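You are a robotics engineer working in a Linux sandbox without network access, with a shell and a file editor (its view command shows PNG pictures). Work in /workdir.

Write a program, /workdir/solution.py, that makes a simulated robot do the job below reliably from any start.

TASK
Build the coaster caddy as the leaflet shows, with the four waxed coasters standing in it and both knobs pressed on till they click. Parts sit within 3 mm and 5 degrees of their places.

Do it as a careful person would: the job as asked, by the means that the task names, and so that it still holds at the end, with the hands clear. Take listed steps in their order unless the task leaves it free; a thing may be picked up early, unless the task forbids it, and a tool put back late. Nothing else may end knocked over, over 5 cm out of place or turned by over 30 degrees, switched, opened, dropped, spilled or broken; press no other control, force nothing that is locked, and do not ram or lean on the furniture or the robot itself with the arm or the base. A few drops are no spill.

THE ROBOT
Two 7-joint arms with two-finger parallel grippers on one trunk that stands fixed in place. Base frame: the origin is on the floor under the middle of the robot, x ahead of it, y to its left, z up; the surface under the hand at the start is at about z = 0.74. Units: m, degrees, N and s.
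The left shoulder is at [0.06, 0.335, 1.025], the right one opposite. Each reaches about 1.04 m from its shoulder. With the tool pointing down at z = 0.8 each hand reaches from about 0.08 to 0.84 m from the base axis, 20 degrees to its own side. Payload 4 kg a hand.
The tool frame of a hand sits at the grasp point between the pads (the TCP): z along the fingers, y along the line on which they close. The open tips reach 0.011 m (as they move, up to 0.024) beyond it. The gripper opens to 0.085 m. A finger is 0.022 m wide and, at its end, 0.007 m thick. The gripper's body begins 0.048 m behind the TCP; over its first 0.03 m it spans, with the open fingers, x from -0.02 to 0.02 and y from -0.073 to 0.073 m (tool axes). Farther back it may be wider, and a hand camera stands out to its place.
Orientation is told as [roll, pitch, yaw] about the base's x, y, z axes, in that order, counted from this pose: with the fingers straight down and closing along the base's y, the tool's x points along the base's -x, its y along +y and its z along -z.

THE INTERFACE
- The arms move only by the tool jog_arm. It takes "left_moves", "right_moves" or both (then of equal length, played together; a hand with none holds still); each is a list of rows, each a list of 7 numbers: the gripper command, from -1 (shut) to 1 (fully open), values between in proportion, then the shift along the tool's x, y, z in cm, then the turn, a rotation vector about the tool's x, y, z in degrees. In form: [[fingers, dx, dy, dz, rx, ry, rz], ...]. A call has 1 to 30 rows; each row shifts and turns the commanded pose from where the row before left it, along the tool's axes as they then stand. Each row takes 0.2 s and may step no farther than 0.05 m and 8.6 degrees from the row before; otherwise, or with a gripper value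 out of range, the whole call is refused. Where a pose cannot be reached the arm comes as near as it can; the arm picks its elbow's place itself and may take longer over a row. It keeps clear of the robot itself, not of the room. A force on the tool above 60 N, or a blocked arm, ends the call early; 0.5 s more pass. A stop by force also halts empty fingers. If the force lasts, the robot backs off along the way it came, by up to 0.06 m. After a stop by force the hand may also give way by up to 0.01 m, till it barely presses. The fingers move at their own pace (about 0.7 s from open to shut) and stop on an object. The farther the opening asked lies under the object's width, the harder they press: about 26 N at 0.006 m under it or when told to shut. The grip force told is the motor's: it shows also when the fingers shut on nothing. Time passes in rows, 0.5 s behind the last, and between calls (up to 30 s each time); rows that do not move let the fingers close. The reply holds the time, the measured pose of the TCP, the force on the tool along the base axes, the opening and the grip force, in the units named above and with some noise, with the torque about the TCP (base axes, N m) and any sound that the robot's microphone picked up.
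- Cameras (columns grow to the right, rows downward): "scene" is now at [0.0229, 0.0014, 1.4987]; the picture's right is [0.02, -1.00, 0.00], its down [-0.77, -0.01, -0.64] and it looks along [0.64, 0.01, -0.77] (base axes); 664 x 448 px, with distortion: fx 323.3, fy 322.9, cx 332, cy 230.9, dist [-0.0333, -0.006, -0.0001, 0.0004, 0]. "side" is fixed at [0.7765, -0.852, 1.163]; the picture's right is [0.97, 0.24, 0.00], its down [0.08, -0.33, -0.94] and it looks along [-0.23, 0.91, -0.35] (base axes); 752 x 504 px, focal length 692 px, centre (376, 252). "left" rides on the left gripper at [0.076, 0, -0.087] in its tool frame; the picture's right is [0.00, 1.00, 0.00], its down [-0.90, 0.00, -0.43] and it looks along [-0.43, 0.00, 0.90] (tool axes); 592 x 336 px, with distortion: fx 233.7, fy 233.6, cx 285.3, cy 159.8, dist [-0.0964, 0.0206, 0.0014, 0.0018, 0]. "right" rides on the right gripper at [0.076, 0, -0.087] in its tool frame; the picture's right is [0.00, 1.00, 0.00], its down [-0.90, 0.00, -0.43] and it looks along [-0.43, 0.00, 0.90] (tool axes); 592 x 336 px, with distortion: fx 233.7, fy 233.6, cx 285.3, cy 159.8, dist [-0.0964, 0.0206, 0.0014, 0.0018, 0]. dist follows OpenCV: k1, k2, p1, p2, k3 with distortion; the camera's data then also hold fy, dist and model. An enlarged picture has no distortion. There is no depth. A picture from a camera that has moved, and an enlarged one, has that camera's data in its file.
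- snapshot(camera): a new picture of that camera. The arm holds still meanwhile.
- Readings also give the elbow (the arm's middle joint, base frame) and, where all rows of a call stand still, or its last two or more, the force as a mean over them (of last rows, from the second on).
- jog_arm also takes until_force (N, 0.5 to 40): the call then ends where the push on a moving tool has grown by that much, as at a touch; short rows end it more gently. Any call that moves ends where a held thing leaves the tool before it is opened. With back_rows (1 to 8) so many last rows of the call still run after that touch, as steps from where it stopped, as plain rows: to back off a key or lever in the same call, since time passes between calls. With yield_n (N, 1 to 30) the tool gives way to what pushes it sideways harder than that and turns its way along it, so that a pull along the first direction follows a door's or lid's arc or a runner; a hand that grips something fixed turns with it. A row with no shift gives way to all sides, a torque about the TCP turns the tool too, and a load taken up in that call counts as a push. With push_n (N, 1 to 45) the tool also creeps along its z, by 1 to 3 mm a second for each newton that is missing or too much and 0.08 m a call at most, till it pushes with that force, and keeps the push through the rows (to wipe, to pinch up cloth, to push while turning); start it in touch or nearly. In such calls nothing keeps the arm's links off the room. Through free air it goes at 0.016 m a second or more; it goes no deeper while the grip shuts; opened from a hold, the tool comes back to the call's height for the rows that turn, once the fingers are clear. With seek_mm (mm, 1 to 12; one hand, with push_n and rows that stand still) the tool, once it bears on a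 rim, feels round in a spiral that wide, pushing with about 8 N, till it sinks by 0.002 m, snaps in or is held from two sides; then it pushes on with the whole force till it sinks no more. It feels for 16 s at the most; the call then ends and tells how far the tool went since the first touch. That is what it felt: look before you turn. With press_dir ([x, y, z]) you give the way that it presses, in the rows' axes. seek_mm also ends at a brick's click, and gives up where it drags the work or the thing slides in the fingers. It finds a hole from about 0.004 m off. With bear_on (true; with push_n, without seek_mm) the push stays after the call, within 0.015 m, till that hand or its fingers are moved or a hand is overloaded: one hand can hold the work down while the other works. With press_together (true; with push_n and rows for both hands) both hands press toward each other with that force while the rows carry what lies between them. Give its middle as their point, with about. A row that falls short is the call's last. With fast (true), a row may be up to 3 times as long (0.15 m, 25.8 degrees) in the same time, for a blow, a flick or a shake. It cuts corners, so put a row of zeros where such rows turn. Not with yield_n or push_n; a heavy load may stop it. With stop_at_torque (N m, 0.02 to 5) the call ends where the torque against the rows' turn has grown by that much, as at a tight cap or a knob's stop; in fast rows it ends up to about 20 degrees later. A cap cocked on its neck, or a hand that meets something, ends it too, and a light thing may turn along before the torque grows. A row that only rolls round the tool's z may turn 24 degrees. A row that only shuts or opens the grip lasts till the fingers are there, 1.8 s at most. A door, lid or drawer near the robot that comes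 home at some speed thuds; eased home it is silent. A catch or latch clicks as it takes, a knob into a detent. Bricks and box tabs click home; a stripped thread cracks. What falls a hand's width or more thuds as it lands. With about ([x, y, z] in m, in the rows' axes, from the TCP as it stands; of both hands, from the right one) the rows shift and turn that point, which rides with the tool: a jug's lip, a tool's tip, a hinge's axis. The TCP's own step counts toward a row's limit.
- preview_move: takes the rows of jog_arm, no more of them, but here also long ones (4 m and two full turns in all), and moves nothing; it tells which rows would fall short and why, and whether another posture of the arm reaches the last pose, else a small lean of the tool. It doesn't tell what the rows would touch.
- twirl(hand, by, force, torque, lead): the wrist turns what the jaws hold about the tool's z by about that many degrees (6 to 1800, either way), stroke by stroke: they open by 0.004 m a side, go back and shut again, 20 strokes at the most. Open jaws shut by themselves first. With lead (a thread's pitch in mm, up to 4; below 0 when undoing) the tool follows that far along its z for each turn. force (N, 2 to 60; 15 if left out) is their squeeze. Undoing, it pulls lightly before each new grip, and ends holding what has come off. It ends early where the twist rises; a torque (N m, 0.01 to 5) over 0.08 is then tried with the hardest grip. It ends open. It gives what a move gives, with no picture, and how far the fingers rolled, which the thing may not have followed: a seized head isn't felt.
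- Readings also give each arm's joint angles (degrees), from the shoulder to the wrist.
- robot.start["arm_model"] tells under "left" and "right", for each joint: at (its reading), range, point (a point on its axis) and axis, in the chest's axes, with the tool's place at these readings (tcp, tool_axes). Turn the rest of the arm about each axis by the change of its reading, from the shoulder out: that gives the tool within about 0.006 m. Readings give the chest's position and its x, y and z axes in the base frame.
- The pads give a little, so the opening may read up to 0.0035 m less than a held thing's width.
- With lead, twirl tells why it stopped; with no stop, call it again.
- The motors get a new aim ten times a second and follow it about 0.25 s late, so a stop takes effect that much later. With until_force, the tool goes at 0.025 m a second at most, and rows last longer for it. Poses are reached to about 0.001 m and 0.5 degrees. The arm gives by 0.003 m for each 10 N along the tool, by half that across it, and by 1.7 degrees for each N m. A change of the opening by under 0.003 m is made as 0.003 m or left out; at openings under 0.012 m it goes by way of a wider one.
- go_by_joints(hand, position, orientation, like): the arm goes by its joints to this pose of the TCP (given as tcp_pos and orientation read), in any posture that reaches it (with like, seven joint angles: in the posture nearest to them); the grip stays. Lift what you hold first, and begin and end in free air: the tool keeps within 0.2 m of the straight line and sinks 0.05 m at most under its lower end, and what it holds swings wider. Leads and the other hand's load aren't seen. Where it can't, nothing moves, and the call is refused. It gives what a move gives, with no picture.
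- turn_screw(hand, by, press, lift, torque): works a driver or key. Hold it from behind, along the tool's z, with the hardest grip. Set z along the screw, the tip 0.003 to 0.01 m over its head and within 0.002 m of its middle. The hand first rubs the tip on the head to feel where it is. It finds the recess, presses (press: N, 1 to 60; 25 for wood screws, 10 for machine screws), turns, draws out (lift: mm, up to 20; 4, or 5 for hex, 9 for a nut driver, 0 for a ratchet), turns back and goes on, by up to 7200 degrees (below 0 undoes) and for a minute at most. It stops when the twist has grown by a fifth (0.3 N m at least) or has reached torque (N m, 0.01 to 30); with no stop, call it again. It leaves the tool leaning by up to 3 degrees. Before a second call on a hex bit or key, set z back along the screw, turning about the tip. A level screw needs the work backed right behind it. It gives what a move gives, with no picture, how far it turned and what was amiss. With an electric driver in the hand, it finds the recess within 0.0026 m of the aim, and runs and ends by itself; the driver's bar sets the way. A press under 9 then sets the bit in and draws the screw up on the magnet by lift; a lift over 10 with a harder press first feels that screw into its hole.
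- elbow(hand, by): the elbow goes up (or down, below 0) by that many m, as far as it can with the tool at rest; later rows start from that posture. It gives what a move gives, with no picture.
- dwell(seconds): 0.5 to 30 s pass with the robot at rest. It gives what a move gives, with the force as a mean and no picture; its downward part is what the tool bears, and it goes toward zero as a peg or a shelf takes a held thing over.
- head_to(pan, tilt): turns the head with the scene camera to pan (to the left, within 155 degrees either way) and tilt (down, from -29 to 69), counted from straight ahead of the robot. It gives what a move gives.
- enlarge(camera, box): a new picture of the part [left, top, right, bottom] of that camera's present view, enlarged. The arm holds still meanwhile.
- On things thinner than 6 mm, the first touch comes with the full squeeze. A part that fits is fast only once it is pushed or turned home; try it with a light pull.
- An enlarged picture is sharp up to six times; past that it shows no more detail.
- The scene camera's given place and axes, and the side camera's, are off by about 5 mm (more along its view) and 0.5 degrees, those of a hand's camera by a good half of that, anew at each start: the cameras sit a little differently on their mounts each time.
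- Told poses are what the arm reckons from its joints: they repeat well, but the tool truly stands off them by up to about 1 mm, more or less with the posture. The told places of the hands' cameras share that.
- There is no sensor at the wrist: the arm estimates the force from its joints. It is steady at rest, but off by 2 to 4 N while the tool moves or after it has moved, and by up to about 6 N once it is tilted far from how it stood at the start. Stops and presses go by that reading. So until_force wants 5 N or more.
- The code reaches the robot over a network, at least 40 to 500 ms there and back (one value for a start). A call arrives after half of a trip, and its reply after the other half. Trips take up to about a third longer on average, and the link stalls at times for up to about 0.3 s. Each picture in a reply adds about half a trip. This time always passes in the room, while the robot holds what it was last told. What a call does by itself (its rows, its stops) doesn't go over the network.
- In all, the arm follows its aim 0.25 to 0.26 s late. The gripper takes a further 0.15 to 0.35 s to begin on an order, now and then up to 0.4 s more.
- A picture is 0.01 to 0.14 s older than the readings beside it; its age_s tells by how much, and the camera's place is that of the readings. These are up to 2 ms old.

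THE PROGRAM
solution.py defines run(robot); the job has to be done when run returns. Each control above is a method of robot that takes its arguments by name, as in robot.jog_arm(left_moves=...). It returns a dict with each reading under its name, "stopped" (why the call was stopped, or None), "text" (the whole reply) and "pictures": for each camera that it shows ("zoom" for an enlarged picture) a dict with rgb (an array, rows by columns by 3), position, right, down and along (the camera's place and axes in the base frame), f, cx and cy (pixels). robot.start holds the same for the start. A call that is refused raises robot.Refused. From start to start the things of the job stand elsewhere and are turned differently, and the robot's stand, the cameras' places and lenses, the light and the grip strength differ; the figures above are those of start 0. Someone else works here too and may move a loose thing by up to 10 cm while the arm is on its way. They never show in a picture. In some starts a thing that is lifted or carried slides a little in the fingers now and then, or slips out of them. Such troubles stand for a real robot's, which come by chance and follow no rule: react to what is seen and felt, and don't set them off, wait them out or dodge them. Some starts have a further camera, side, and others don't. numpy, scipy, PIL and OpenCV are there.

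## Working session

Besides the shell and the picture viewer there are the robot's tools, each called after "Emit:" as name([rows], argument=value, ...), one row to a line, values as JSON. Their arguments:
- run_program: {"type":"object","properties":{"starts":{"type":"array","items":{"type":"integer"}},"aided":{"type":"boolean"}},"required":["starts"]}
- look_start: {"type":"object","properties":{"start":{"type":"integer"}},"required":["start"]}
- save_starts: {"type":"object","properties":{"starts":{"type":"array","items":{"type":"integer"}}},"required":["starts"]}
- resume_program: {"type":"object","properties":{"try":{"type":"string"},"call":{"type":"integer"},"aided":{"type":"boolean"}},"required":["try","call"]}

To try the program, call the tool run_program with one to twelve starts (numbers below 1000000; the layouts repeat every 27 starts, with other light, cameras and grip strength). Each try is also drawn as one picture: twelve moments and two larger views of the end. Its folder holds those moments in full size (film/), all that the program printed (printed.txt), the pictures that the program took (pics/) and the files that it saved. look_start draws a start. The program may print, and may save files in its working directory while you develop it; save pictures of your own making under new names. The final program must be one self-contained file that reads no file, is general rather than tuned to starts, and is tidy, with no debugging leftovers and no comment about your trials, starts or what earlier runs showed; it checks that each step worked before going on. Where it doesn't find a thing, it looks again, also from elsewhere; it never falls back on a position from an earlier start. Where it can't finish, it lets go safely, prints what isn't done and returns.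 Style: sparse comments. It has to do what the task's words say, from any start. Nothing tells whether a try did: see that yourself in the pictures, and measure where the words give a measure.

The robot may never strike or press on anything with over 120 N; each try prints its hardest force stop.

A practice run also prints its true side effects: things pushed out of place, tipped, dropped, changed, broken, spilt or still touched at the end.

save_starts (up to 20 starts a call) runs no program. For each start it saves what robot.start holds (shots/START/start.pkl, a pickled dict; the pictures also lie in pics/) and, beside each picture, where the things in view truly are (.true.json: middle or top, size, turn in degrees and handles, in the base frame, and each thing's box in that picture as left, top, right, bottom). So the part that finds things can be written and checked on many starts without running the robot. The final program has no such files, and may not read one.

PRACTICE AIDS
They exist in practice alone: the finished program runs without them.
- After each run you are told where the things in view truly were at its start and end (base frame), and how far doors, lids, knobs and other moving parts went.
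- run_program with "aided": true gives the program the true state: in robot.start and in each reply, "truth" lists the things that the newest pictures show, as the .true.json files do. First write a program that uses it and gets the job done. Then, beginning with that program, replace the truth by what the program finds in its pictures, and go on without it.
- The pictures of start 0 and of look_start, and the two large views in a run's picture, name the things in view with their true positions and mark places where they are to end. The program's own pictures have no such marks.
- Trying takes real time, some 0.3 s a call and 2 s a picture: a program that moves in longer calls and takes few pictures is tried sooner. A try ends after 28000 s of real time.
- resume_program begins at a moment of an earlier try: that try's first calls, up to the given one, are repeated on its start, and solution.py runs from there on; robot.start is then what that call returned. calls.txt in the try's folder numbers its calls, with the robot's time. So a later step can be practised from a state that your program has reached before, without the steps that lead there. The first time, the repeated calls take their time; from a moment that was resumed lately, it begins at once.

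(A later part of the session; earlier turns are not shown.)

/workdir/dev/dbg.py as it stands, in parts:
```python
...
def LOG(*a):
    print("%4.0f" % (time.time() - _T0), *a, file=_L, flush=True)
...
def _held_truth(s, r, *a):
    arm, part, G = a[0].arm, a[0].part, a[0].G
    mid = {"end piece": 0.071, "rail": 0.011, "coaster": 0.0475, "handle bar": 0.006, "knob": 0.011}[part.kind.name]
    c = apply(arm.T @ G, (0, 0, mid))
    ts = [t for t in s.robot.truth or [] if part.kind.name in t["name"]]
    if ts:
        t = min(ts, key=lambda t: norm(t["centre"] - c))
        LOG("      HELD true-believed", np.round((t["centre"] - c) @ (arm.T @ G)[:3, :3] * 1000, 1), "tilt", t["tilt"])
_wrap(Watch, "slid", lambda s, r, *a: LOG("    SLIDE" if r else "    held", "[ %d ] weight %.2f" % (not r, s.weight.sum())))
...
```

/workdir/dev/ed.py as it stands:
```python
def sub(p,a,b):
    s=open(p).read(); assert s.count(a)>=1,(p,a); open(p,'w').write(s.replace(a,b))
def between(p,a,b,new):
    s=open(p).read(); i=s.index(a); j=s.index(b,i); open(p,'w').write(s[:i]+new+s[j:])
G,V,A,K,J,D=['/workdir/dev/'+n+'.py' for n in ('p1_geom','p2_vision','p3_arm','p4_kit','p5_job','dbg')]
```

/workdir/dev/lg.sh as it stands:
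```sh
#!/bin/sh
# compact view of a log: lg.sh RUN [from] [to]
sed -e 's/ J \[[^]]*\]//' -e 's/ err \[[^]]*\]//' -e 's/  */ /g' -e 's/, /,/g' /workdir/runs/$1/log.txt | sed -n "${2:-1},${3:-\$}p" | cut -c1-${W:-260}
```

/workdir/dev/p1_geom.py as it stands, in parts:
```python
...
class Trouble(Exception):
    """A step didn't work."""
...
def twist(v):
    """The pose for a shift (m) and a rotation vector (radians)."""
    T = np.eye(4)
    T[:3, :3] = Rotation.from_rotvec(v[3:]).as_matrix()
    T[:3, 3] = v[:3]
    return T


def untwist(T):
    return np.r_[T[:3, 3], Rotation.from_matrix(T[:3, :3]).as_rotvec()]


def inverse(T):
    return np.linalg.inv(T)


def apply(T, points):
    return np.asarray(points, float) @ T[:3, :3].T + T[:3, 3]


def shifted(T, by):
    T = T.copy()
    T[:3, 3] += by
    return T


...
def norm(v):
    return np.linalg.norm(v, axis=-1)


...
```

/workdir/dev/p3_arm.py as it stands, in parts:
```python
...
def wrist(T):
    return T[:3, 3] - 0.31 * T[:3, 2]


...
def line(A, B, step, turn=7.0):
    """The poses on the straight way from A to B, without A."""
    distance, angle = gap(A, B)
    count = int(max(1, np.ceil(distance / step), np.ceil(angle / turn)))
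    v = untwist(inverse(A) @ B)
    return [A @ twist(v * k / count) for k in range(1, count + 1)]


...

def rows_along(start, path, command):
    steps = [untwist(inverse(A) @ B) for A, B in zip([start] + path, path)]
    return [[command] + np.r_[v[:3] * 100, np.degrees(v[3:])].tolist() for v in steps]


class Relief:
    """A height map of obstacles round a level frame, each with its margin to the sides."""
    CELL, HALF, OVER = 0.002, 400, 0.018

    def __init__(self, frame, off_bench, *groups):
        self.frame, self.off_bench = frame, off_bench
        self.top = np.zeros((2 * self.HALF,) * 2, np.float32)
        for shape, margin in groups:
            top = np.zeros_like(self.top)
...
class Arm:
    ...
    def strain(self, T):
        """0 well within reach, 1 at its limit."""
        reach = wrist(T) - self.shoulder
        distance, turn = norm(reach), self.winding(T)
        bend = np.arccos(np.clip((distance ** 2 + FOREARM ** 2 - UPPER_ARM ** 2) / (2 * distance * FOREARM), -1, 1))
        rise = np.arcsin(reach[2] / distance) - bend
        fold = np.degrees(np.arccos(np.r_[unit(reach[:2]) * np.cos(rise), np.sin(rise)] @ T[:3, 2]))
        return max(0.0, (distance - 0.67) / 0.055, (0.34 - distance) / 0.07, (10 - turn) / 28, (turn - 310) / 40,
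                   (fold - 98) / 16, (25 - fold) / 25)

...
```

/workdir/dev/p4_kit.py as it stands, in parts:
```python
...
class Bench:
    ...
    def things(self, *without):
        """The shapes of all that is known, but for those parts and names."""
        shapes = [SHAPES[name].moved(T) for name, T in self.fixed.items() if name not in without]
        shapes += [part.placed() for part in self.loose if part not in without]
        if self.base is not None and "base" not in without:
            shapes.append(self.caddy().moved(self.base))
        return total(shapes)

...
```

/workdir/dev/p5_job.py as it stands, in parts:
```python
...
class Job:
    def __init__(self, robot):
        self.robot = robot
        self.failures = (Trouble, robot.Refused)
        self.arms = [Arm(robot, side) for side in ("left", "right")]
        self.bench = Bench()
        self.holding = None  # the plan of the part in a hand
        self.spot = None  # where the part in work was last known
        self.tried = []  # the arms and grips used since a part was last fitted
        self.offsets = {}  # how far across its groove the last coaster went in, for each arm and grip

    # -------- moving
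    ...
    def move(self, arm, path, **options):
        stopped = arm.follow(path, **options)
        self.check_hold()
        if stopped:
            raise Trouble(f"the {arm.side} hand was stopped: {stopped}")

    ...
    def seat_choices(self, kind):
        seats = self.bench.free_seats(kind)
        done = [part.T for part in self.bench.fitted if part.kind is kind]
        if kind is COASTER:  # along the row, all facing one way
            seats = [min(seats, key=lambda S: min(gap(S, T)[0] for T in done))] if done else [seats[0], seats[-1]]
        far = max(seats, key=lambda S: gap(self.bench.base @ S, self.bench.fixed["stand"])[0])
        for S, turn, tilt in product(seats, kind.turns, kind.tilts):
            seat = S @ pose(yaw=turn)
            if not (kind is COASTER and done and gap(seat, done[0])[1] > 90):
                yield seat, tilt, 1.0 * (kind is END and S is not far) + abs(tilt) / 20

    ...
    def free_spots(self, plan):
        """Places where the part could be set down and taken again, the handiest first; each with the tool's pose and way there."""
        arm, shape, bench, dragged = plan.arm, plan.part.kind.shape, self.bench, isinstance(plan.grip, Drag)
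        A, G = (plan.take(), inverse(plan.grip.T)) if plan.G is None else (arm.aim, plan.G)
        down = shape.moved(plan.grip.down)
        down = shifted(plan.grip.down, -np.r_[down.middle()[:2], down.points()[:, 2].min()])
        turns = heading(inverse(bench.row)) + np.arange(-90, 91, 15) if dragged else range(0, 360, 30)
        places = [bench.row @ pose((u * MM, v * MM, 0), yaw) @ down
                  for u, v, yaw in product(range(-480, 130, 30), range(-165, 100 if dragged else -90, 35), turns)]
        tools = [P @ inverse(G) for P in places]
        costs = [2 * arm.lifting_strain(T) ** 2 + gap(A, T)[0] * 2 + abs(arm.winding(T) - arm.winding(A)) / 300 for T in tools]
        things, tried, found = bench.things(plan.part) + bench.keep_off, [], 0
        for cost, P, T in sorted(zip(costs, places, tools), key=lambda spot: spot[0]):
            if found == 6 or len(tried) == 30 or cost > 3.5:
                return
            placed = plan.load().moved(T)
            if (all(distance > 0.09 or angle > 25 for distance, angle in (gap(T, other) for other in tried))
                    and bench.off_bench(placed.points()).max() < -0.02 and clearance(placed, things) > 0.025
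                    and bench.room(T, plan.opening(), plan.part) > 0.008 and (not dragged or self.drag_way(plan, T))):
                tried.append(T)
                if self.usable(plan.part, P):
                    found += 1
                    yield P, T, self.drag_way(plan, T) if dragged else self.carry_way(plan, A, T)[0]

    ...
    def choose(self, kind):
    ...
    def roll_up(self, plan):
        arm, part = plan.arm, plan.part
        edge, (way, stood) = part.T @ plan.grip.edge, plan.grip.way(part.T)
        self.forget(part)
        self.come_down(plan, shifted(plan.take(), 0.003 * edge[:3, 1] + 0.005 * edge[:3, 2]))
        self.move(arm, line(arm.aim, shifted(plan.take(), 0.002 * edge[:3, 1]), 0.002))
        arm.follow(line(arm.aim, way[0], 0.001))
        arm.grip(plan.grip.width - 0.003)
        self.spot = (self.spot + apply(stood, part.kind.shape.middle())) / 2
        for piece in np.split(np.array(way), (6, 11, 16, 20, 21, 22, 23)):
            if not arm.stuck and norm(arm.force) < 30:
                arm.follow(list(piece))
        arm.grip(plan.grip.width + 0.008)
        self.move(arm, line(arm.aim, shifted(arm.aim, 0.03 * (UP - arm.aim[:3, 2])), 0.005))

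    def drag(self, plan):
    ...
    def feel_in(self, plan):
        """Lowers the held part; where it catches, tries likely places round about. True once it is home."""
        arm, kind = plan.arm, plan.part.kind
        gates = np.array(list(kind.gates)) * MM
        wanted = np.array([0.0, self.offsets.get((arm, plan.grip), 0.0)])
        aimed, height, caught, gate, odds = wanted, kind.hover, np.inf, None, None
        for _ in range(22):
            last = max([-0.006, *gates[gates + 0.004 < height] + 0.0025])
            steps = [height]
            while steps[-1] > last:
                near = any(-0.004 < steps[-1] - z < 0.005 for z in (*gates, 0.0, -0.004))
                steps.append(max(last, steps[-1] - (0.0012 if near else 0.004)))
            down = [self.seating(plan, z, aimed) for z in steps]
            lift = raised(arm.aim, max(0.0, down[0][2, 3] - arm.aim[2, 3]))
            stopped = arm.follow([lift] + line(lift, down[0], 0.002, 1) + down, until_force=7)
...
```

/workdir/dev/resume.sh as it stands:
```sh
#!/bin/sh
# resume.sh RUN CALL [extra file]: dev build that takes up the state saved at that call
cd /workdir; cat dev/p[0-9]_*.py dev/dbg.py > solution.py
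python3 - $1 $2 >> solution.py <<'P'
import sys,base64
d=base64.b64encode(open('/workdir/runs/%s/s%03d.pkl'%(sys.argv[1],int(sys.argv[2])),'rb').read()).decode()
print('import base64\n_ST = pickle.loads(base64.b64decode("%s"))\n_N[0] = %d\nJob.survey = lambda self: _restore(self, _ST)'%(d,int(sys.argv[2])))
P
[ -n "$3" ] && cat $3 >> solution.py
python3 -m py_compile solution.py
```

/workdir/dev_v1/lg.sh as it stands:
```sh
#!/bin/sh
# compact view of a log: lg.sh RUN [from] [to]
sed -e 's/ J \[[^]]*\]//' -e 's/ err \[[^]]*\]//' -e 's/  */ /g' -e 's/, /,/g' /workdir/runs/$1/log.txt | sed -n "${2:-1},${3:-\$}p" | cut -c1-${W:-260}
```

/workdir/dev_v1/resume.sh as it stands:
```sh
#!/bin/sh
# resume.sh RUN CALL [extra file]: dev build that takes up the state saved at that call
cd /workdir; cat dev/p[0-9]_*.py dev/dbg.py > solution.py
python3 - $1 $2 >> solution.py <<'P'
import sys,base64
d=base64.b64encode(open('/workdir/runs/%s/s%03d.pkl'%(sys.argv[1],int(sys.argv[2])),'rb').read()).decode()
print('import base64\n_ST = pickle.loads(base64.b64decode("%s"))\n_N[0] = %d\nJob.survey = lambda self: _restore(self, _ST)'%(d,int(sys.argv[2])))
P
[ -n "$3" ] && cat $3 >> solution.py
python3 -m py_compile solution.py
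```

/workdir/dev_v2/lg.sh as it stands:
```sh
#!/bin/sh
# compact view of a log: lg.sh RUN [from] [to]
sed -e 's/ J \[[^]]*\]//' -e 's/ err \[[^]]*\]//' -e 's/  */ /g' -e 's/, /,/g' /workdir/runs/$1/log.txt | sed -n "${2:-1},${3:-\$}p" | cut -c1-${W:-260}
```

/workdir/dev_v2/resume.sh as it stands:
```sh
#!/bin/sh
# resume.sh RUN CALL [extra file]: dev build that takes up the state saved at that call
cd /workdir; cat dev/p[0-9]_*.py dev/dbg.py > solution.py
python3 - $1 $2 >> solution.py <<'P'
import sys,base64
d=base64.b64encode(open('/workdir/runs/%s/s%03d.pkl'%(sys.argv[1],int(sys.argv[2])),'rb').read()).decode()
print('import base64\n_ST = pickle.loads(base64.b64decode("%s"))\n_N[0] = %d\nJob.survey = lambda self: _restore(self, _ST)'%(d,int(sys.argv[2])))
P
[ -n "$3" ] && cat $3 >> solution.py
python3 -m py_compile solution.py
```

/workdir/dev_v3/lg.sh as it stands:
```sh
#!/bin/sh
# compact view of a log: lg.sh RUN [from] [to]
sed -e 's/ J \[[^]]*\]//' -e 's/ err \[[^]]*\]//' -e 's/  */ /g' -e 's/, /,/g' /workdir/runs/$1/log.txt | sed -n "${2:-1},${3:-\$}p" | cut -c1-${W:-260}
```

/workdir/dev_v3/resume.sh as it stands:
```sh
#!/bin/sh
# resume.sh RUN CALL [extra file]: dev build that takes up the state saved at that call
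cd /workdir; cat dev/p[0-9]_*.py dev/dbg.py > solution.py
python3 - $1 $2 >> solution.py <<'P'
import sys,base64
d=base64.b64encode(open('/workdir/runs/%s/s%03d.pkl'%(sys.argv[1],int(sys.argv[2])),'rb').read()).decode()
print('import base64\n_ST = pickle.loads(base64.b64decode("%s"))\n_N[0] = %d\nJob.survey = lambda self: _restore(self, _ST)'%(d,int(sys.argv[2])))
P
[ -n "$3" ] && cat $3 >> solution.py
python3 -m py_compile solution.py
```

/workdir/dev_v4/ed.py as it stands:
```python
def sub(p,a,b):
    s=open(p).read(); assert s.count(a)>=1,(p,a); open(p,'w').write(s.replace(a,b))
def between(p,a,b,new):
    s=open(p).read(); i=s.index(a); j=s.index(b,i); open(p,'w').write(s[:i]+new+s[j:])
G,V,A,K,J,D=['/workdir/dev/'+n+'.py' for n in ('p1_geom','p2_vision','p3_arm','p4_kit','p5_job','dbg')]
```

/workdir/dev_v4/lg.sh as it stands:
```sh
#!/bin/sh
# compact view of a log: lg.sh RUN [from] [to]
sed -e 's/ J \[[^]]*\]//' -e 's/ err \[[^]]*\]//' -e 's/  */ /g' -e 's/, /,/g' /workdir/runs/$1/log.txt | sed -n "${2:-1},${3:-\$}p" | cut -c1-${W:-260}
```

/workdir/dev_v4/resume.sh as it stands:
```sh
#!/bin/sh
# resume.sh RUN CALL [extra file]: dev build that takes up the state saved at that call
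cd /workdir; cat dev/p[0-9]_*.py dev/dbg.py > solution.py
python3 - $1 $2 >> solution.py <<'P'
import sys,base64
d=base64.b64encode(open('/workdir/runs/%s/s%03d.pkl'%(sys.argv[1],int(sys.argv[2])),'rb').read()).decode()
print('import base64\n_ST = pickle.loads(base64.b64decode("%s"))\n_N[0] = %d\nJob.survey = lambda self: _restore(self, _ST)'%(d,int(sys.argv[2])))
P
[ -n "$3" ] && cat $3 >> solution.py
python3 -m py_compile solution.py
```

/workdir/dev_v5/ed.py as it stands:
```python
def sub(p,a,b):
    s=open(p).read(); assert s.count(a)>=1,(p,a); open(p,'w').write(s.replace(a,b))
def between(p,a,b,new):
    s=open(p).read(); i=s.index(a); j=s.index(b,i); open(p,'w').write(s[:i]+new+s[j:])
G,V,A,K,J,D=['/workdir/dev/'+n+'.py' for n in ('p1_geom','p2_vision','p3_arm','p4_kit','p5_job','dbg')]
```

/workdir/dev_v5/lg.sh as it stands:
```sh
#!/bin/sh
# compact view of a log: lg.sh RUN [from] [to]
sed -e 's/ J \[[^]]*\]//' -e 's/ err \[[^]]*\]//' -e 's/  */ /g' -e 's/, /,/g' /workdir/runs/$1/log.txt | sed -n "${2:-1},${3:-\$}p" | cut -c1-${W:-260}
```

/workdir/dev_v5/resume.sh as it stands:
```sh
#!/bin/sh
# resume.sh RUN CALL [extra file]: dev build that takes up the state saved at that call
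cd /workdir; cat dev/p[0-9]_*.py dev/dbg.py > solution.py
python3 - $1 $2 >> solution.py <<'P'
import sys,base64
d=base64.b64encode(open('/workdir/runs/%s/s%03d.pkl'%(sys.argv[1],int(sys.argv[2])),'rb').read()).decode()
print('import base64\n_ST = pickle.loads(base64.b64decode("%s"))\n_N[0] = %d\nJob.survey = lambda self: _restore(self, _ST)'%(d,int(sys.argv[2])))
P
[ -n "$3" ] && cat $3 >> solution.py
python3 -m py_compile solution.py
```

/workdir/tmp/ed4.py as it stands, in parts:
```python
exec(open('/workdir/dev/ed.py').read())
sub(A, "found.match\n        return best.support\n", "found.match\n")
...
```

```bash
cd /workdir
python3 - <<'E'
exec(open('/workdir/dev/ed.py').read())
between(A, "def rows_along(", "class Relief:", '''def rows_along(start, path, command):
    """Rows count to two decimals, so each makes up for the rounding of those before it."""
    rows, units = [], np.repeat((0.01, np.pi / 180), 3)
    for T in path:
        row = (untwist(inverse(start) @ T) / units).round(2)
        start = start @ twist(row * units)
        rows.append([command] + row.tolist())
    return rows


''')
sub(J, "        self.offsets = {}  # how far across its groove the last coaster went in, for each arm and grip\n", "")
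sub(J, '''        wanted = np.array([0.0, self.offsets.get((arm, plan.grip), 0.0)])
        aimed, height, caught, gate, odds = wanted, kind.hover, np.inf, None, None
''', '''        wanted = aimed = np.zeros(2)
        height, caught, gate, odds = kind.hover, np.inf, None, None
''')
sub(J, '''                if kind is COASTER:
                    self.offsets[arm, plan.grip] = at[1]
''', '')
sub(J, '''        self.move(arm, line(arm.aim, shifted(arm.aim, 0.03 * (UP - arm.aim[:3, 2])), 0.005))
''', '''        self.move(arm, line(arm.aim, shifted(arm.aim, 0.04 * UP - 0.006 * arm.aim[:3, 2]), 0.005))
''')
sub(D, '''        LOG("      HELD true-believed", np.round((t["centre"] - c) @ (arm.T @ G)[:3, :3] * 1000, 1), "tilt", t["tilt"])''',
 '''        bs = [u for u in s.robot.truth if u["name"] == "caddy base"]
        eb = (bs[0]["centre"] - apply(s.bench.base, (0, 0, -0.01))) if bs else np.zeros(3)
        LOG("      HELD true-believed", np.round((t["centre"] - c) @ (arm.T @ G)[:3, :3] * 1000, 1), "tilt", t["tilt"], "rel", np.round((t["centre"] - c - eb) @ (arm.T @ G)[:3, :3] * 1000, 1))''')
E
cat > tmp/e6.py <<'E'

_ds = Job.do_step
def _ds2(self, kind):
    if kind in (COASTER, BAR, KNOB): raise Trouble("enough")
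    _ds(self, kind)
Job.do_step = _ds2
E
dev/resume.sh 026_start13 115 tmp/e6.py
```

```text
(no output)
```

Emit:
resume_program(try="026_start13", call=115, aided=true)

```text
start 13: the program ran to its end; ended at 525 s after 164 calls; force stops 0; side effects: none; picture: runs/039_start13/film.png
truly, at the start (base frame, m): caddy base middle [0.449, -0.134, 0.75], turned -100.0 degrees; waxed coaster middle [0.435, 0.199, 0.792], turned 0.0 degrees; waxed coaster middle [0.435, 0.153, 0.792], turned 0.0 degrees; waxed coaster middle [0.435, 0.107, 0.792], turned 0.0 degrees; waxed coaster middle [0.435, 0.061, 0.792], turned 0.0 degrees; caddy end piece middle [0.435, -0.273, 0.83], turned -90.0 degrees; caddy rail middle [0.271, 0.123, 0.751], turned -65.0 degrees; caddy end piece middle [0.435, -0.337, 0.83], turned -90.0 degrees; caddy rail middle [0.34, 0.06, 0.751], turned -89.0 degrees; caddy handle bar middle [0.29, -0.096, 0.746], turned -90.0 degrees; caddy knob middle [0.304, -0.23, 0.751], turned 146.0 degrees; caddy knob middle [0.234, -0.079, 0.751], turned -170.0 degrees; coaster caddy leaflet middle [0.646, -0.056, 0.873], turned -89.0 degrees; red hose plug middle [0.395, -0.478, 0.747], turned -90.0 degrees
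truly, at the end (base frame, m): caddy base middle [0.449, -0.136, 0.75], turned -99.0 degrees; waxed coaster middle [0.435, 0.199, 0.792], turned 0.0 degrees; waxed coaster middle [0.435, 0.153, 0.792], turned 0.0 degrees; waxed coaster middle [0.435, 0.107, 0.792], turned 0.0 degrees; waxed coaster middle [0.435, 0.061, 0.792], turned 0.0 degrees; caddy end piece middle [0.459, -0.071, 0.831], turned -99.0 degrees; caddy rail middle [0.394, -0.128, 0.787], turned -99.0 degrees; caddy end piece middle [0.438, -0.201, 0.831], turned -99.0 degrees; caddy rail middle [0.503, -0.145, 0.787], turned -99.0 degrees; caddy handle bar middle [0.288, -0.096, 0.746], turned -88.0 degrees; caddy knob middle [0.304, -0.23, 0.751], turned 146.0 degrees; caddy knob middle [0.234, -0.079, 0.751], turned -170.0 degrees; green trainer hose middle [0.303, -0.655, 0.744]; red trainer hose middle [0.303, -0.543, 0.744]; green hose plug middle [0.395, -0.644, 0.747], turned -90.0 degrees
Stopped: enough. Not fitted: 4 x coaster, 1 x handle bar, 2 x knob
```

```bash
cd /workdir; grep -E "PLAN|TROUBLE|LOCATED|truth|locate|NOTE" runs/039_start13/log.txt | cut -c1-200; n=$(grep -n "PLAN rail Roll" runs/039_start13/log.txt | head -1| cut -d: -f1); W=170 dev/lg.sh 039_start13 $n $((n+28)) | grep -vE "preview every|snapshot|check_holders"
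```

```text
 224 PLAN rail Grip right cost 1.38 part (354.3 -51.6 745.0 | [-90.    0.  -93.9]) grip (-40.0 -21.0 11.0 | [90.  0.  0.]) rock 0 seat False 0.0
 282 PLAN rail Grip right cost 0.52 part (289.6 55.8 745.0 | [-90.    0.  -60.1]) grip (0.0 -21.0 11.0 | [90.  0.  0.]) rock 0 seat False 0.0
 338 PLAN rail Grip left cost 0.54 part (289.6 55.8 745.0 | [-90.    0.  -60.1]) grip (0.0 -21.0 11.0 | [-90.   0. 180.]) rock 0 seat False 0.0
 367 PLAN rail Roll left cost 0.81 part (289.6 55.8 745.0 | [-90.    0.  -60.1]) grip (-35.0 -24.3 21.4 | [-70.   0. 180.]) rock 0 seat False 0.0
 433   locate score 0.20 match 0.70 n 545 (266.9 43.8 738.6 | [ -0.2   0.3 -59.5])
 433 LOCATED rail True loose [('(267.0 43.7 740.0 | [  0.    0.  -59.5])', array([267. ,  43.7, 751. ]))] fitted 3
 433       truth [([0.394, -0.128, 0.787], -99.0, 0), ([0.267, 0.044, 0.751], -60.0, 0)]
 439 PLAN rail Grip left cost 0.83 part (267.0 43.7 740.0 | [  0.    0.  -59.5]) grip (0.0 0.0 29.0 | [  0.   0. 180.]) rock 0 seat (0.0 -55.0 16.0 | [  0.   0. 180.]) 0
 457 NOTE pushes [(-1, '(517.6 -47.8 808.9 | [-0.  12.  81.2])'), (1, '(488.3 -235.7 811.0 | [ 0.   0.  81.2])')]
 517 NOTE touch True
 518 TROUBLE enough
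 367 PLAN rail Roll left cost 0.81 part (289.6 55.8 745.0 | [-90. 0. -60.1]) grip (-35.0 -24.3 21.4 | [-70. 0. 180.]) rock 0 seat False 0.0
 368 #192 t368 l 2 [0.2894,0.056,0.8588] [0.1,0.1,119.9] F [1.7,0.3,-0.2] w 0.034 
 369 #193 t370 l 3 [0.3079,0.1074,0.8861] [19.8,0.2,119.9] F [1.7,0.5,-0.7] w 0.0851 
 372 fit check_part sup 0.11 m 0.12 n 133 chg [ 0.72 -0.67 0.11 0.01 0.01 0.4 ] (290.3 55.2 745.1 | [0. 0. 0.4])
 373 fit check_part sup 0.96 m 0.79 n 134 chg [ 0.03 0.38 -0.91 -0.07 0. 0.18] (279.6 50.2 744.1 | [-0.1 0. 0.2])
 374 #196 t374 l 5 [0.3189,0.1132,0.879] [19.9,0.2,119.8] F [2.2,-0.1,0.0] w 0.0212 
 376 #197 t379 l 23 {'until_force': 10} [0.284,0.0938,0.7725] [20.3,-0.2,120.3] F [0.9,-0.8,-0.2] w 0.0212 
 377 #198 t380 l 3 [0.2805,0.0911,0.7714] [20.2,-0.2,120.3] F [1.2,0.0,-0.5] w 0.0212 
 378 #199 t382 l 5 [0.2809,0.0913,0.7677] [20.3,-0.1,120.3] F [1.6,-0.4,1.2] w 0.0212 
 379 #200 t383 l 2 [0.28,0.0914,0.7684] [20.0,0.2,120.3] F [1.4,0.1,5.0] w 0.0168 
 382 #201 t385 l 6 [0.2664,0.0832,0.7737] [0.8,-0.1,119.9] F [2.8,0.6,5.1] w 0.0161 
 384 #202 t387 l 5 [0.2528,0.0753,0.7756] [-18.5,-0.1,120.3] F [0.9,1.1,10.1] w 0.0161 
 388 #203 t390 l 5 [0.2423,0.0691,0.7732] [-37.9,-0.1,120.3] F [0.4,0.0,11.6] w 0.0168 
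 391 #204 t392 l 4 [0.2354,0.0651,0.7681] [-53.4,0.0,120.1] F [-1.2,0.2,16.1] w 0.0173 
 393 #205 t393 l 1 [0.2352,0.065,0.768] [-53.6,0.1,120.1] F [0.4,1.0,14.9] w 0.0177 
 394 #206 t395 l 1 [0.2333,0.0639,0.7687] [-54.3,0.2,120.2] F [0.3,0.2,5.7] w 0.0161 STOP stopped in row 1 (left hand): the held thing left the tool; the commanded pose i
 395 #207 t396 l 1 [0.2313,0.0628,0.7689] [-53.1,0.0,120.2] F [-0.5,0.3,9.3] w 0.0168 
 396 #208 t397 l 1 [0.228,0.0608,0.7678] [-53.1,0.0,120.2] F [-1.8,-1.2,12.8] w 0.0168 
 397 #209 t399 l 2 [0.2281,0.061,0.7688] [-53.6,0.0,120.2] F [1.1,0.2,4.0] w 0.0265 
 399 #210 t402 l 9 [0.2245,0.0586,0.8078] [-52.8,0.1,120.1] F [-0.5,0.4,1.6] w 0.0269 
 401 #213 t404 l 6 [0.2253,0.0594,0.9174] [-52.6,0.1,120.0] F [-0.1,0.1,0.8] w 0.0265 
 405 #214 t408 l 15 [0.1987,0.0215,0.8956] [0.1,-29.7,19.1] F [0.8,-0.2,-0.7] w 0.0851 
```

```bash
cd /workdir; n=$(grep -n "PLAN rail Roll" runs/039_start13/log.txt | head -1| cut -d: -f1); W=190 dev/lg.sh 039_start13 1 $n | grep -vE "snapshot|check_holders|check_base" | cut -c1-175
```

```text
 220 STATE at call 115
 224 #116 preview every row is in reach
 224 PLAN rail Grip right cost 1.38 part (354.3 -51.6 745.0 | [-90. 0. -93.9]) grip (-40.0 -21.0 11.0 | [90. 0. 0.]) rock 0 seat False 0.0
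 224 #117 preview every row is in reach
 225 #118 t247 r 1 [0.3407,-0.1863,0.9887] [0.3,-29.9,89.9] F [0.4,1.6,-2.1] w 0.0851 
 228 #119 t253 r 26 [0.368,-0.0117,0.9054] [-0.1,-0.1,-93.7] F [0.5,0.9,-0.7] w 0.0851 
 230 fit check_part sup 0.89 m 0.73 n 164 chg [-0.31 0.13 -1.7 0.15 0.02 -0.1 ] (289.2 -96.4 738.3 | [ 0.1 0. -0.1])
 231 fit check_part sup 0.88 m 0.72 n 164 chg [-0.31 -1.86 -1.69 0.14 0.01 -0.11] (289.2 -96.4 738.3 | [ 0.1 0. -0.1])
 231 fit check_part sup 0.58 m 0.45 n 26 chg [ 0.5 1.1 -0.28 -0. 0.01 -0. ] (303.2 -232.3 739.7 | [-0. 0. -0.])
 231 fit check_part sup 0.62 m 0.44 n 26 chg [-0.11 -0.53 -0.31 -0.01 0.01 -0. ] (302.6 -231.9 739.7 | [-0. 0. -0.])
 231 fit check_part sup 0.92 m 0.53 n 26 chg [-0.56 1.4 -0.51 -0.01 0.02 -0. ] (233.3 -80.4 739.5 | [-0. 0. -0.])
 231 fit check_part sup 0.96 m 0.52 n 26 chg [-0.52 -0.51 -0.53 -0.02 0.03 -0. ] (233.3 -80.3 739.5 | [-0. 0. -0.])
 231 fit check_part sup 0.94 m 0.82 n 106 chg [-0.33 -0.34 -0.74 0.1 -0. 0.08] (354.0 -52.0 744.3 | [ 0.1 -0. 0.1])
 231 fit check_part sup 0.94 m 0.82 n 106 chg [-0.33 -0.34 -0.74 0.1 -0. 0.08] (354.0 -52.0 744.3 | [ 0.1 -0. 0.1])
 232 #122 t256 r 4 [0.3679,-0.0132,0.9058] [-0.1,0.0,-93.9] F [0.4,0.8,-0.9] w 0.0375 
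 237 #123 t263 r 27 {'until_force': 10} [0.3676,-0.0127,0.771] [-0.1,-0.1,-93.8] F [-0.6,1.1,-0.2] w 0.038 
 238 #124 t264 r 1 {'until_force': 10} [0.368,-0.0128,0.7663] [-0.1,0.0,-93.9] F [0.1,1.0,-0.2] w 0.038 
 239 #125 t265 r 2 [0.368,-0.0127,0.7662] [-0.1,-0.1,-93.9] F [0.2,1.0,-0.2] w 0.0221 
 243 #128 preview every row is in reach
 250 #129 t273 r 26 [0.2697,0.091,0.7961] [0.0,0.0,-60.2] F [0.2,-0.6,-1.6] w 0.0221 
 256 #130 t278 r 21 {'until_force': 6} [0.2696,0.0911,0.7663] [0.0,0.0,-60.3] F [0.5,0.3,0.3] w 0.0221 STOP stopped in row 18 (right hand): F
 258 #131 t279 r 2 [0.2696,0.0912,0.7662] [0.0,0.0,-60.3] F [0.4,0.1,0.0] w 0.034 
 260 #132 t282 r 9 [0.2702,0.0906,0.8365] [0.0,0.0,-60.4] F [-0.6,2.5,-0.7] w 0.034 
 260 STATE at call 132
 261 #133 preview every row is in reach
 261 #134 t283 r 1 [0.2697,0.0904,0.846] [0.0,0.0,-60.3] F [-0.3,2.5,0.3] w 0.034 
 267 #135 t289 r 27 [0.1469,-0.6528,1.0602] [0.3,0.2,-121.9] F [0.0,1.4,-0.7] w 0.0851 
 269 #136 t290 r 3 [0.1311,-0.7509,1.0787] [0.0,0.1,-129.7] F [-0.7,1.0,-1.2] w 0.0851 
 270 #137 preview left hand would fall short: row 24,25,26,27,28 (row 24: the arm would meet the robot's body; short by 0.002 m and 4.0 degrees; another posture of the arm re
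 272 #138 preview left hand would fall short: row 27,28,29 (row 27: the arm would meet the robot's body; short by 0.002 m and 4.0 degrees; another posture of the arm reaches t
 273 #139 preview right hand would fall short: row 26,27,28 (row 26: the arm would meet the robot's body; short by 0.004 m and 1.0 degrees; another posture of the arm reaches 
 275 #140 preview right hand would fall short: row 28 (row 28: the arm would meet the robot's body; short by 0.004 m and 1.0 degrees; another posture of the arm reaches the la
 276 #141 preview right hand would fall short: row 23,26,27,28 (row 23: the arm would meet the robot's body; short by 0.002 m and 3.0 degrees; another posture of the arm reach
 278 #142 preview right hand would fall short: row 27,28,29 (row 27: the arm would meet the robot's body; short by 0.007 m and 8.0 degrees; another posture of the arm reaches 
 279 #143 preview left hand would fall short: row 20,21,22,23,24,25,26,27,28,29,30 (row 20: the arm would meet the robot's body; short by 0.005 m and 8.0 degrees; anoth
 280 #144 preview left hand would fall short: row 23,24,25,26,27,28,29,30 (row 23: the arm would meet the robot's body; short by 0.002 m and 4.0 degrees; another posture o
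 282 #145 preview every row is in reach
 282 PLAN rail Grip right cost 0.52 part (289.6 55.8 745.0 | [-90. 0. -60.1]) grip (0.0 -21.0 11.0 | [90. 0. 0.]) rock 0 seat False 0.0
 282 #146 preview every row is in reach
 283 #147 t295 r 1 [0.1314,-0.7504,1.0789] [0.1,0.0,-129.6] F [-0.7,1.0,-1.0] w 0.0851 
 288 #148 t301 r 27 [0.2856,-0.0026,0.856] [0.0,-0.1,-65.5] F [-1.4,-0.1,-0.2] w 0.0851 
 289 #149 t302 r 2 [0.2989,0.0614,0.8406] [-0.3,-0.1,-59.9] F [0.2,-0.5,-0.5] w 0.0851 
 291 fit check_part sup 0.85 m 0.69 n 116 chg [ 0.83 -0.57 -0.69 0.03 -0.01 -0.11] (290.0 -97.0 739.3 | [ 0. -0. -0.1])
 291 fit check_part sup 0.85 m 0.69 n 116 chg [ 0.83 -0.57 -0.69 0.03 -0.01 -0.11] (290.0 -97.0 739.3 | [ 0. -0. -0.1])
 291 fit check_part sup 0.23 m 0.16 n 100 chg [-0.83 -0.29 -0.42 0.04 0.03 -0.02] (288.8 55.5 744.6 | [ 0. 0. -0.])
 291 fit check_part sup 0.98 m 0.83 n 100 chg [ 0.36 -1.32 -0.43 0.06 0.04 -0.26] (280.0 50.5 744.6 | [ 0.1 0. -0.3])
 294 #152 t306 r 5 [0.2897,0.0559,0.8407] [-0.1,0.1,-60.6] F [-0.3,0.5,-0.4] w 0.0384 
 297 #153 t310 r 15 {'until_force': 10} [0.2898,0.0563,0.7662] [-0.1,0.0,-60.6] F [0.4,1.1,-0.1] w 0.0384 
 299 #154 t312 r 2 [0.2899,0.0563,0.7665] [-0.1,0.1,-60.1] F [0.3,1.2,0.0] w 0.0221 
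 303 #157 preview every row is in reach
 306 #158 t316 r 8 [0.2897,0.0564,0.797] [-0.1,0.0,-60.1] F [-0.1,0.7,-1.3] w 0.0221 
 311 #159 t321 r 22 {'until_force': 6} [0.2898,0.0561,0.7665] [-0.1,0.0,-60.1] F [0.4,0.6,0.4] w 0.0221 STOP stopped in row 18 (right hand): F
 312 #160 t322 r 2 [0.2898,0.0562,0.7665] [-0.1,0.1,-60.1] F [0.3,0.5,0.6] w 0.034 
 314 #161 t325 r 9 [0.2894,0.056,0.8362] [0.1,0.1,-60.1] F [0.5,1.0,0.2] w 0.034 
 314 STATE at call 161
 316 #162 preview every row is in reach
 316 #163 t326 r 1 [0.2895,0.0556,0.8465] [0.2,0.1,-60.0] F [0.2,1.4,0.0] w 0.034 
 320 #164 t333 r 27 [0.1382,-0.7163,1.0778] [0.1,0.1,-126.9] F [-0.1,0.4,-0.9] w 0.0851 
 321 #165 t334 r 1 [0.1309,-0.75,1.08] [0.1,0.1,-130.1] F [-0.3,1.7,-0.4] w 0.0851 
 322 #166 preview left hand would fall short: row 24,25,26,27,28 (row 24: the arm would meet the robot's body; short by 0.002 m and 4.0 degrees; another posture of the arm re
 324 #167 preview left hand would fall short: row 27,28,29 (row 27: the arm would meet the robot's body; short by 0.002 m and 4.0 degrees; another posture of the arm reaches t
 325 #168 preview right hand would fall short: row 26,27,28 (row 26: the arm would meet the robot's body; short by 0.003 m and 0.0 degrees; another posture of the arm reaches 
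 327 #169 preview right hand would fall short: row 28 (row 28: the arm would meet the robot's body; short by 0.003 m and 1.0 degrees; another posture of the arm reaches the la
 329 #170 preview right hand would fall short: row 26,27,28 (row 26: the arm would meet the robot's body; short by 0.003 m and 0.0 degrees; another posture of the arm reaches 
 331 #171 preview right hand would fall short: row 25,27,28 (row 25: the arm would meet the robot's body; short by 0.002 m and 4.0 degrees; another posture of the arm reaches 
 333 #172 preview left hand would fall short: row 20,21,22,23,24,25,26,27,28,29,30 (row 20: the arm would meet the robot's body; short by 0.005 m and 8.0 degrees; anoth
 335 #173 preview left hand would fall short: row 23,24,25,26,27,28,29,30 (row 23: the arm would meet the robot's body; short by 0.002 m and 4.0 degrees; another posture o
 338 #174 preview every row is in reach
 338 PLAN rail Grip left cost 0.54 part (289.6 55.8 745.0 | [-90. 0. -60.1]) grip (0.0 -21.0 11.0 | [-90. 0. 180.]) rock 0 seat False 0.0
 338 #175 preview every row is in reach
 339 #176 t339 l 1 [0.1305,0.7501,1.0794] [0.2,-0.1,129.8] F [1.3,-0.2,-0.2] w 0.0851 
 344 #177 t345 l 25 [0.2969,0.0604,0.8394] [0.3,-0.2,119.6] F [1.9,0.7,0.7] w 0.0851 
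 347 fit check_part sup 1.00 m 0.89 n 26 chg [ 0.83 0.11 -1. -0.03 0.03 -0. ] (234.1 -80.3 739.0 | [-0. 0. -0.])
 347 fit check_part sup 1.00 m 0.89 n 26 chg [-1.16 0.11 -0.99 -0.03 0.03 -0. ] (234.1 -80.3 739.0 | [-0. 0. -0.])
 347 fit check_part sup 0.22 m 0.18 n 100 chg [-0.03 0.31 -0.68 -0.07 -0.03 -0.05] (289.6 56.1 744.3 | [-0.1 -0. -0. ])
 347 fit check_part sup 0.99 m 0.83 n 100 chg [ 0.32 0.78 -0.99 -0.13 -0.06 0.01] (279.9 50.6 744.0 | [-0.1 -0.1 0. ])
 348 #180 t348 l 4 [0.2892,0.0565,0.8396] [0.1,0.0,119.9] F [1.3,-0.4,0.5] w 0.0384 
 350 #181 t352 l 15 {'until_force': 10} [0.2894,0.0565,0.7653] [0.1,-0.1,119.9] F [1.6,0.0,0.0] w 0.0384 
 352 #182 t354 l 2 [0.2894,0.0565,0.7656] [0.1,0.0,119.9] F [1.6,0.3,-0.1] w 0.0221 
 356 #185 preview every row is in reach
 358 #186 t358 l 7 [0.2889,0.0566,0.7953] [0.1,0.0,119.9] F [1.5,-0.7,-0.8] w 0.0221 
 363 #187 t362 l 21 {'until_force': 6} [0.2891,0.0563,0.7654] [0.1,0.0,119.9] F [1.0,0.0,2.5] w 0.0221 STOP stopped in row 17 (left hand): F
 364 #188 t364 l 2 [0.2891,0.0563,0.7653] [0.1,0.0,119.9] F [0.7,0.0,-0.4] w 0.034 
 366 #189 t366 l 9 [0.2892,0.0565,0.8353] [0.1,0.0,119.9] F [0.5,-0.2,-0.9] w 0.034 
 366 STATE at call 189
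 367 #190 preview every row is in reach
 367 PLAN rail Roll left cost 0.81 part (289.6 55.8 745.0 | [-90. 0. -60.1]) grip (-35.0 -24.3 21.4 | [-70. 0. 180.]) rock 0 seat False 0.0
```

```bash
cd /workdir; python3 - <<'E'
exec(open('/workdir/dev/ed.py').read())
sub(A, "(fold - 98) / 16, (25 - fold) / 25)", "(fold - 98) / 16, (25 - fold) / 25, (0.22 - norm(wrist(T)[:2])) / 0.12)")
sub(J, "things, tried, found = bench.things(plan.part) + bench.keep_off, [], 0", "things, tried, found = bench.things(plan.part) + bench.keep_off, [A], 0")
E
grep -A2 "locate score" runs/028_start20/log.txt | head -4 | cut -c1-250; dev/resume.sh 028_start20 125 tmp/e6.py
```

```text
 250   locate score 0.19 match 0.59 n 558 (413.0 -303.6 739.2 | [  0.2   0.2 -94.2])
 250 LOCATED rail True loose [('(413.0 -303.7 740.0 | [  0.    0.  -94.2])', array([ 413. , -303.7,  751. ]))] fitted 3
 250       truth [([0.429, -0.088, 0.787], 90.0, 0), ([0.412, -0.304, 0.751], -94.0, 0)]
```

Emit:
resume_program(try="028_start20", call=125, aided=true)

```text
start 20: the program ran to its end; ended at 352 s after 79 calls; force stops 0; side effects: none; picture: runs/040_start20/film.png
truly, at the start (base frame, m): caddy base middle [0.485, -0.09, 0.75], turned -90.0 degrees; waxed coaster middle [0.485, 0.199, 0.792], turned 0.0 degrees; waxed coaster middle [0.485, 0.153, 0.792], turned 0.0 degrees; waxed coaster middle [0.485, 0.107, 0.792], turned 0.0 degrees; waxed coaster middle [0.485, 0.061, 0.792], turned 0.0 degrees; caddy end piece middle [0.485, -0.273, 0.83], turned -90.0 degrees; caddy rail middle [0.294, 0.037, 0.751], turned 82.0 degrees; caddy end piece middle [0.485, -0.337, 0.83], turned -90.0 degrees; caddy rail middle [0.369, 0.15, 0.751], turned -76.0 degrees; caddy handle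 bar middle [0.359, -0.058, 0.746], turned -92.0 degrees; caddy knob middle [0.316, -0.302, 0.751], turned -167.0 degrees; caddy knob middle [0.548, -0.383, 0.751], turned 147.0 degrees; red hose plug middle [0.445, -0.478, 0.747], turned -90.0 degrees; red hose plug middle [0.445, -0.532, 0.747], turned -90.0 degrees; coaster caddy leaflet middle [0.682, -0.041, 0.873], turned -87.0 degrees; red trainer hose middle [0.353, -0.543, 0.744]
truly, at the end (base frame, m): caddy base middle [0.485, -0.089, 0.75], turned -90.0 degrees; waxed coaster middle [0.485, 0.199, 0.792], turned 0.0 degrees; waxed coaster middle [0.485, 0.153, 0.792], turned 0.0 degrees; waxed coaster middle [0.485, 0.107, 0.792], turned 0.0 degrees; waxed coaster middle [0.485, 0.061, 0.792], turned 0.0 degrees; caddy end piece middle [0.485, -0.023, 0.831], turned -90.0 degrees; caddy rail middle [0.429, -0.088, 0.787], turned 90.0 degrees; caddy end piece middle [0.485, -0.155, 0.831], turned -90.0 degrees; caddy rail middle [0.54, -0.088, 0.787], turned -90.0 degrees; caddy handle bar middle [0.359, -0.058, 0.746], turned -92.0 degrees; caddy knob middle [0.316, -0.302, 0.751], turned -167.0 degrees; caddy knob middle [0.548, -0.383, 0.751], turned 147.0 degrees; green trainer hose middle [0.353, -0.655, 0.744]
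Stopped: enough. Not fitted: 4 x coaster, 1 x handle bar, 2 x knob
```

```bash
cd /workdir; grep -E "PLAN|TROUBLE|LOCATED|truth|locate|NOTE" runs/040_start20/log.txt | cut -c1-200; dev/resume.sh 028_start21 62 tmp/e6.py
```

```text
 237 PLAN rail Drag right cost 0.44 part (413.0 -303.7 740.0 | [  0.    0.  -94.2]) grip (0.0 0.0 45.7 | [-0.  0.  0.]) rock 0 seat False 0.0
 291   locate score 0.21 match 0.62 n 585 (388.6 -335.2 739.4 | [ -0.4  -0.3 -75. ])
 291 LOCATED rail True loose [('(388.7 -335.2 740.0 | [  0.   0. -75.])', array([ 388.7, -335.2,  751. ]))] fitted 3
 291       truth [([0.429, -0.088, 0.787], 90.0, 0), ([0.388, -0.335, 0.751], -75.0, 0)]
 296 PLAN rail Grip right cost 0.60 part (388.7 -335.2 740.0 | [  0.   0. -75.]) grip (0.0 0.0 29.0 | [  0.   0. 180.]) rock 0 seat (0.0 -55.0 16.0 | [  0.   0. 180.]) 0
 308 NOTE pushes [(1, '(540.1 -187.8 808.9 | [  0.  -12.   89.4])'), (-1, '(542.1 6.6 808.9 | [-0.  12.  89.4])')]
 359 NOTE touch True
 360 TROUBLE enough
```

Emit:
resume_program(try="028_start21", call=62, aided=true)

```text
start 21: the program ran to its end; ended at 381 s after 148 calls; force stops 0; side effects: none; picture: runs/041_start21/film.png
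truly, at the start (base frame, m): caddy base middle [0.377, -0.197, 0.75], turned -124.0 degrees; waxed coaster middle [0.435, 0.099, 0.792], turned 0.0 degrees; waxed coaster middle [0.435, 0.053, 0.792], turned 0.0 degrees; waxed coaster middle [0.435, 0.007, 0.792], turned 0.0 degrees; waxed coaster middle [0.435, -0.039, 0.792], turned 0.0 degrees; caddy end piece middle [0.435, -0.373, 0.83], turned -90.0 degrees; caddy rail middle [0.229, -0.021, 0.751], turned -93.0 degrees; caddy end piece middle [0.435, -0.437, 0.83], turned -90.0 degrees; caddy rail middle [0.312, 0.02, 0.751], turned -105.0 degrees; caddy handle bar middle [0.328, -0.504, 0.746], turned 171.0 degrees; caddy knob middle [0.55, -0.495, 0.751], turned 132.0 degrees; caddy knob middle [0.332, -0.355, 0.751], turned 126.0 degrees; red hose plug middle [0.395, -0.578, 0.747], turned -90.0 degrees; red hose plug middle [0.395, -0.632, 0.747], turned -90.0 degrees; green hose plug middle [0.395, -0.69, 0.747], turned -90.0 degrees; green hose plug middle [0.395, -0.744, 0.747], turned -90.0 degrees
truly, at the end (base frame, m): caddy base middle [0.412, -0.144, 0.75], turned -90.0 degrees; waxed coaster middle [0.435, 0.099, 0.792], turned 0.0 degrees; waxed coaster middle [0.435, 0.053, 0.792], turned 0.0 degrees; waxed coaster middle [0.435, 0.007, 0.792], turned 0.0 degrees; waxed coaster middle [0.435, -0.037, 0.793], turned 0.0 degrees; caddy end piece middle [0.412, -0.078, 0.831], turned 90.0 degrees; caddy rail middle [0.357, -0.144, 0.787], turned -90.0 degrees; caddy end piece middle [0.412, -0.21, 0.831], turned -90.0 degrees; caddy rail middle [0.467, -0.143, 0.787], turned -90.0 degrees; caddy handle bar middle [0.328, -0.504, 0.746], turned 171.0 degrees; caddy knob middle [0.55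, -0.495, 0.751], turned 132.0 degrees; caddy knob middle [0.332, -0.355, 0.751], turned 126.0 degrees; green trainer hose middle [0.303, -0.755, 0.744]; red trainer hose middle [0.303, -0.643, 0.744]; green hose plug middle [0.395, -0.744, 0.747], turned -90.0 degrees; green hose plug middle [0.395, -0.69, 0.747], turned -90.0 degrees
Stopped: enough. Not fitted: 4 x coaster, 1 x handle bar, 2 x knob
```

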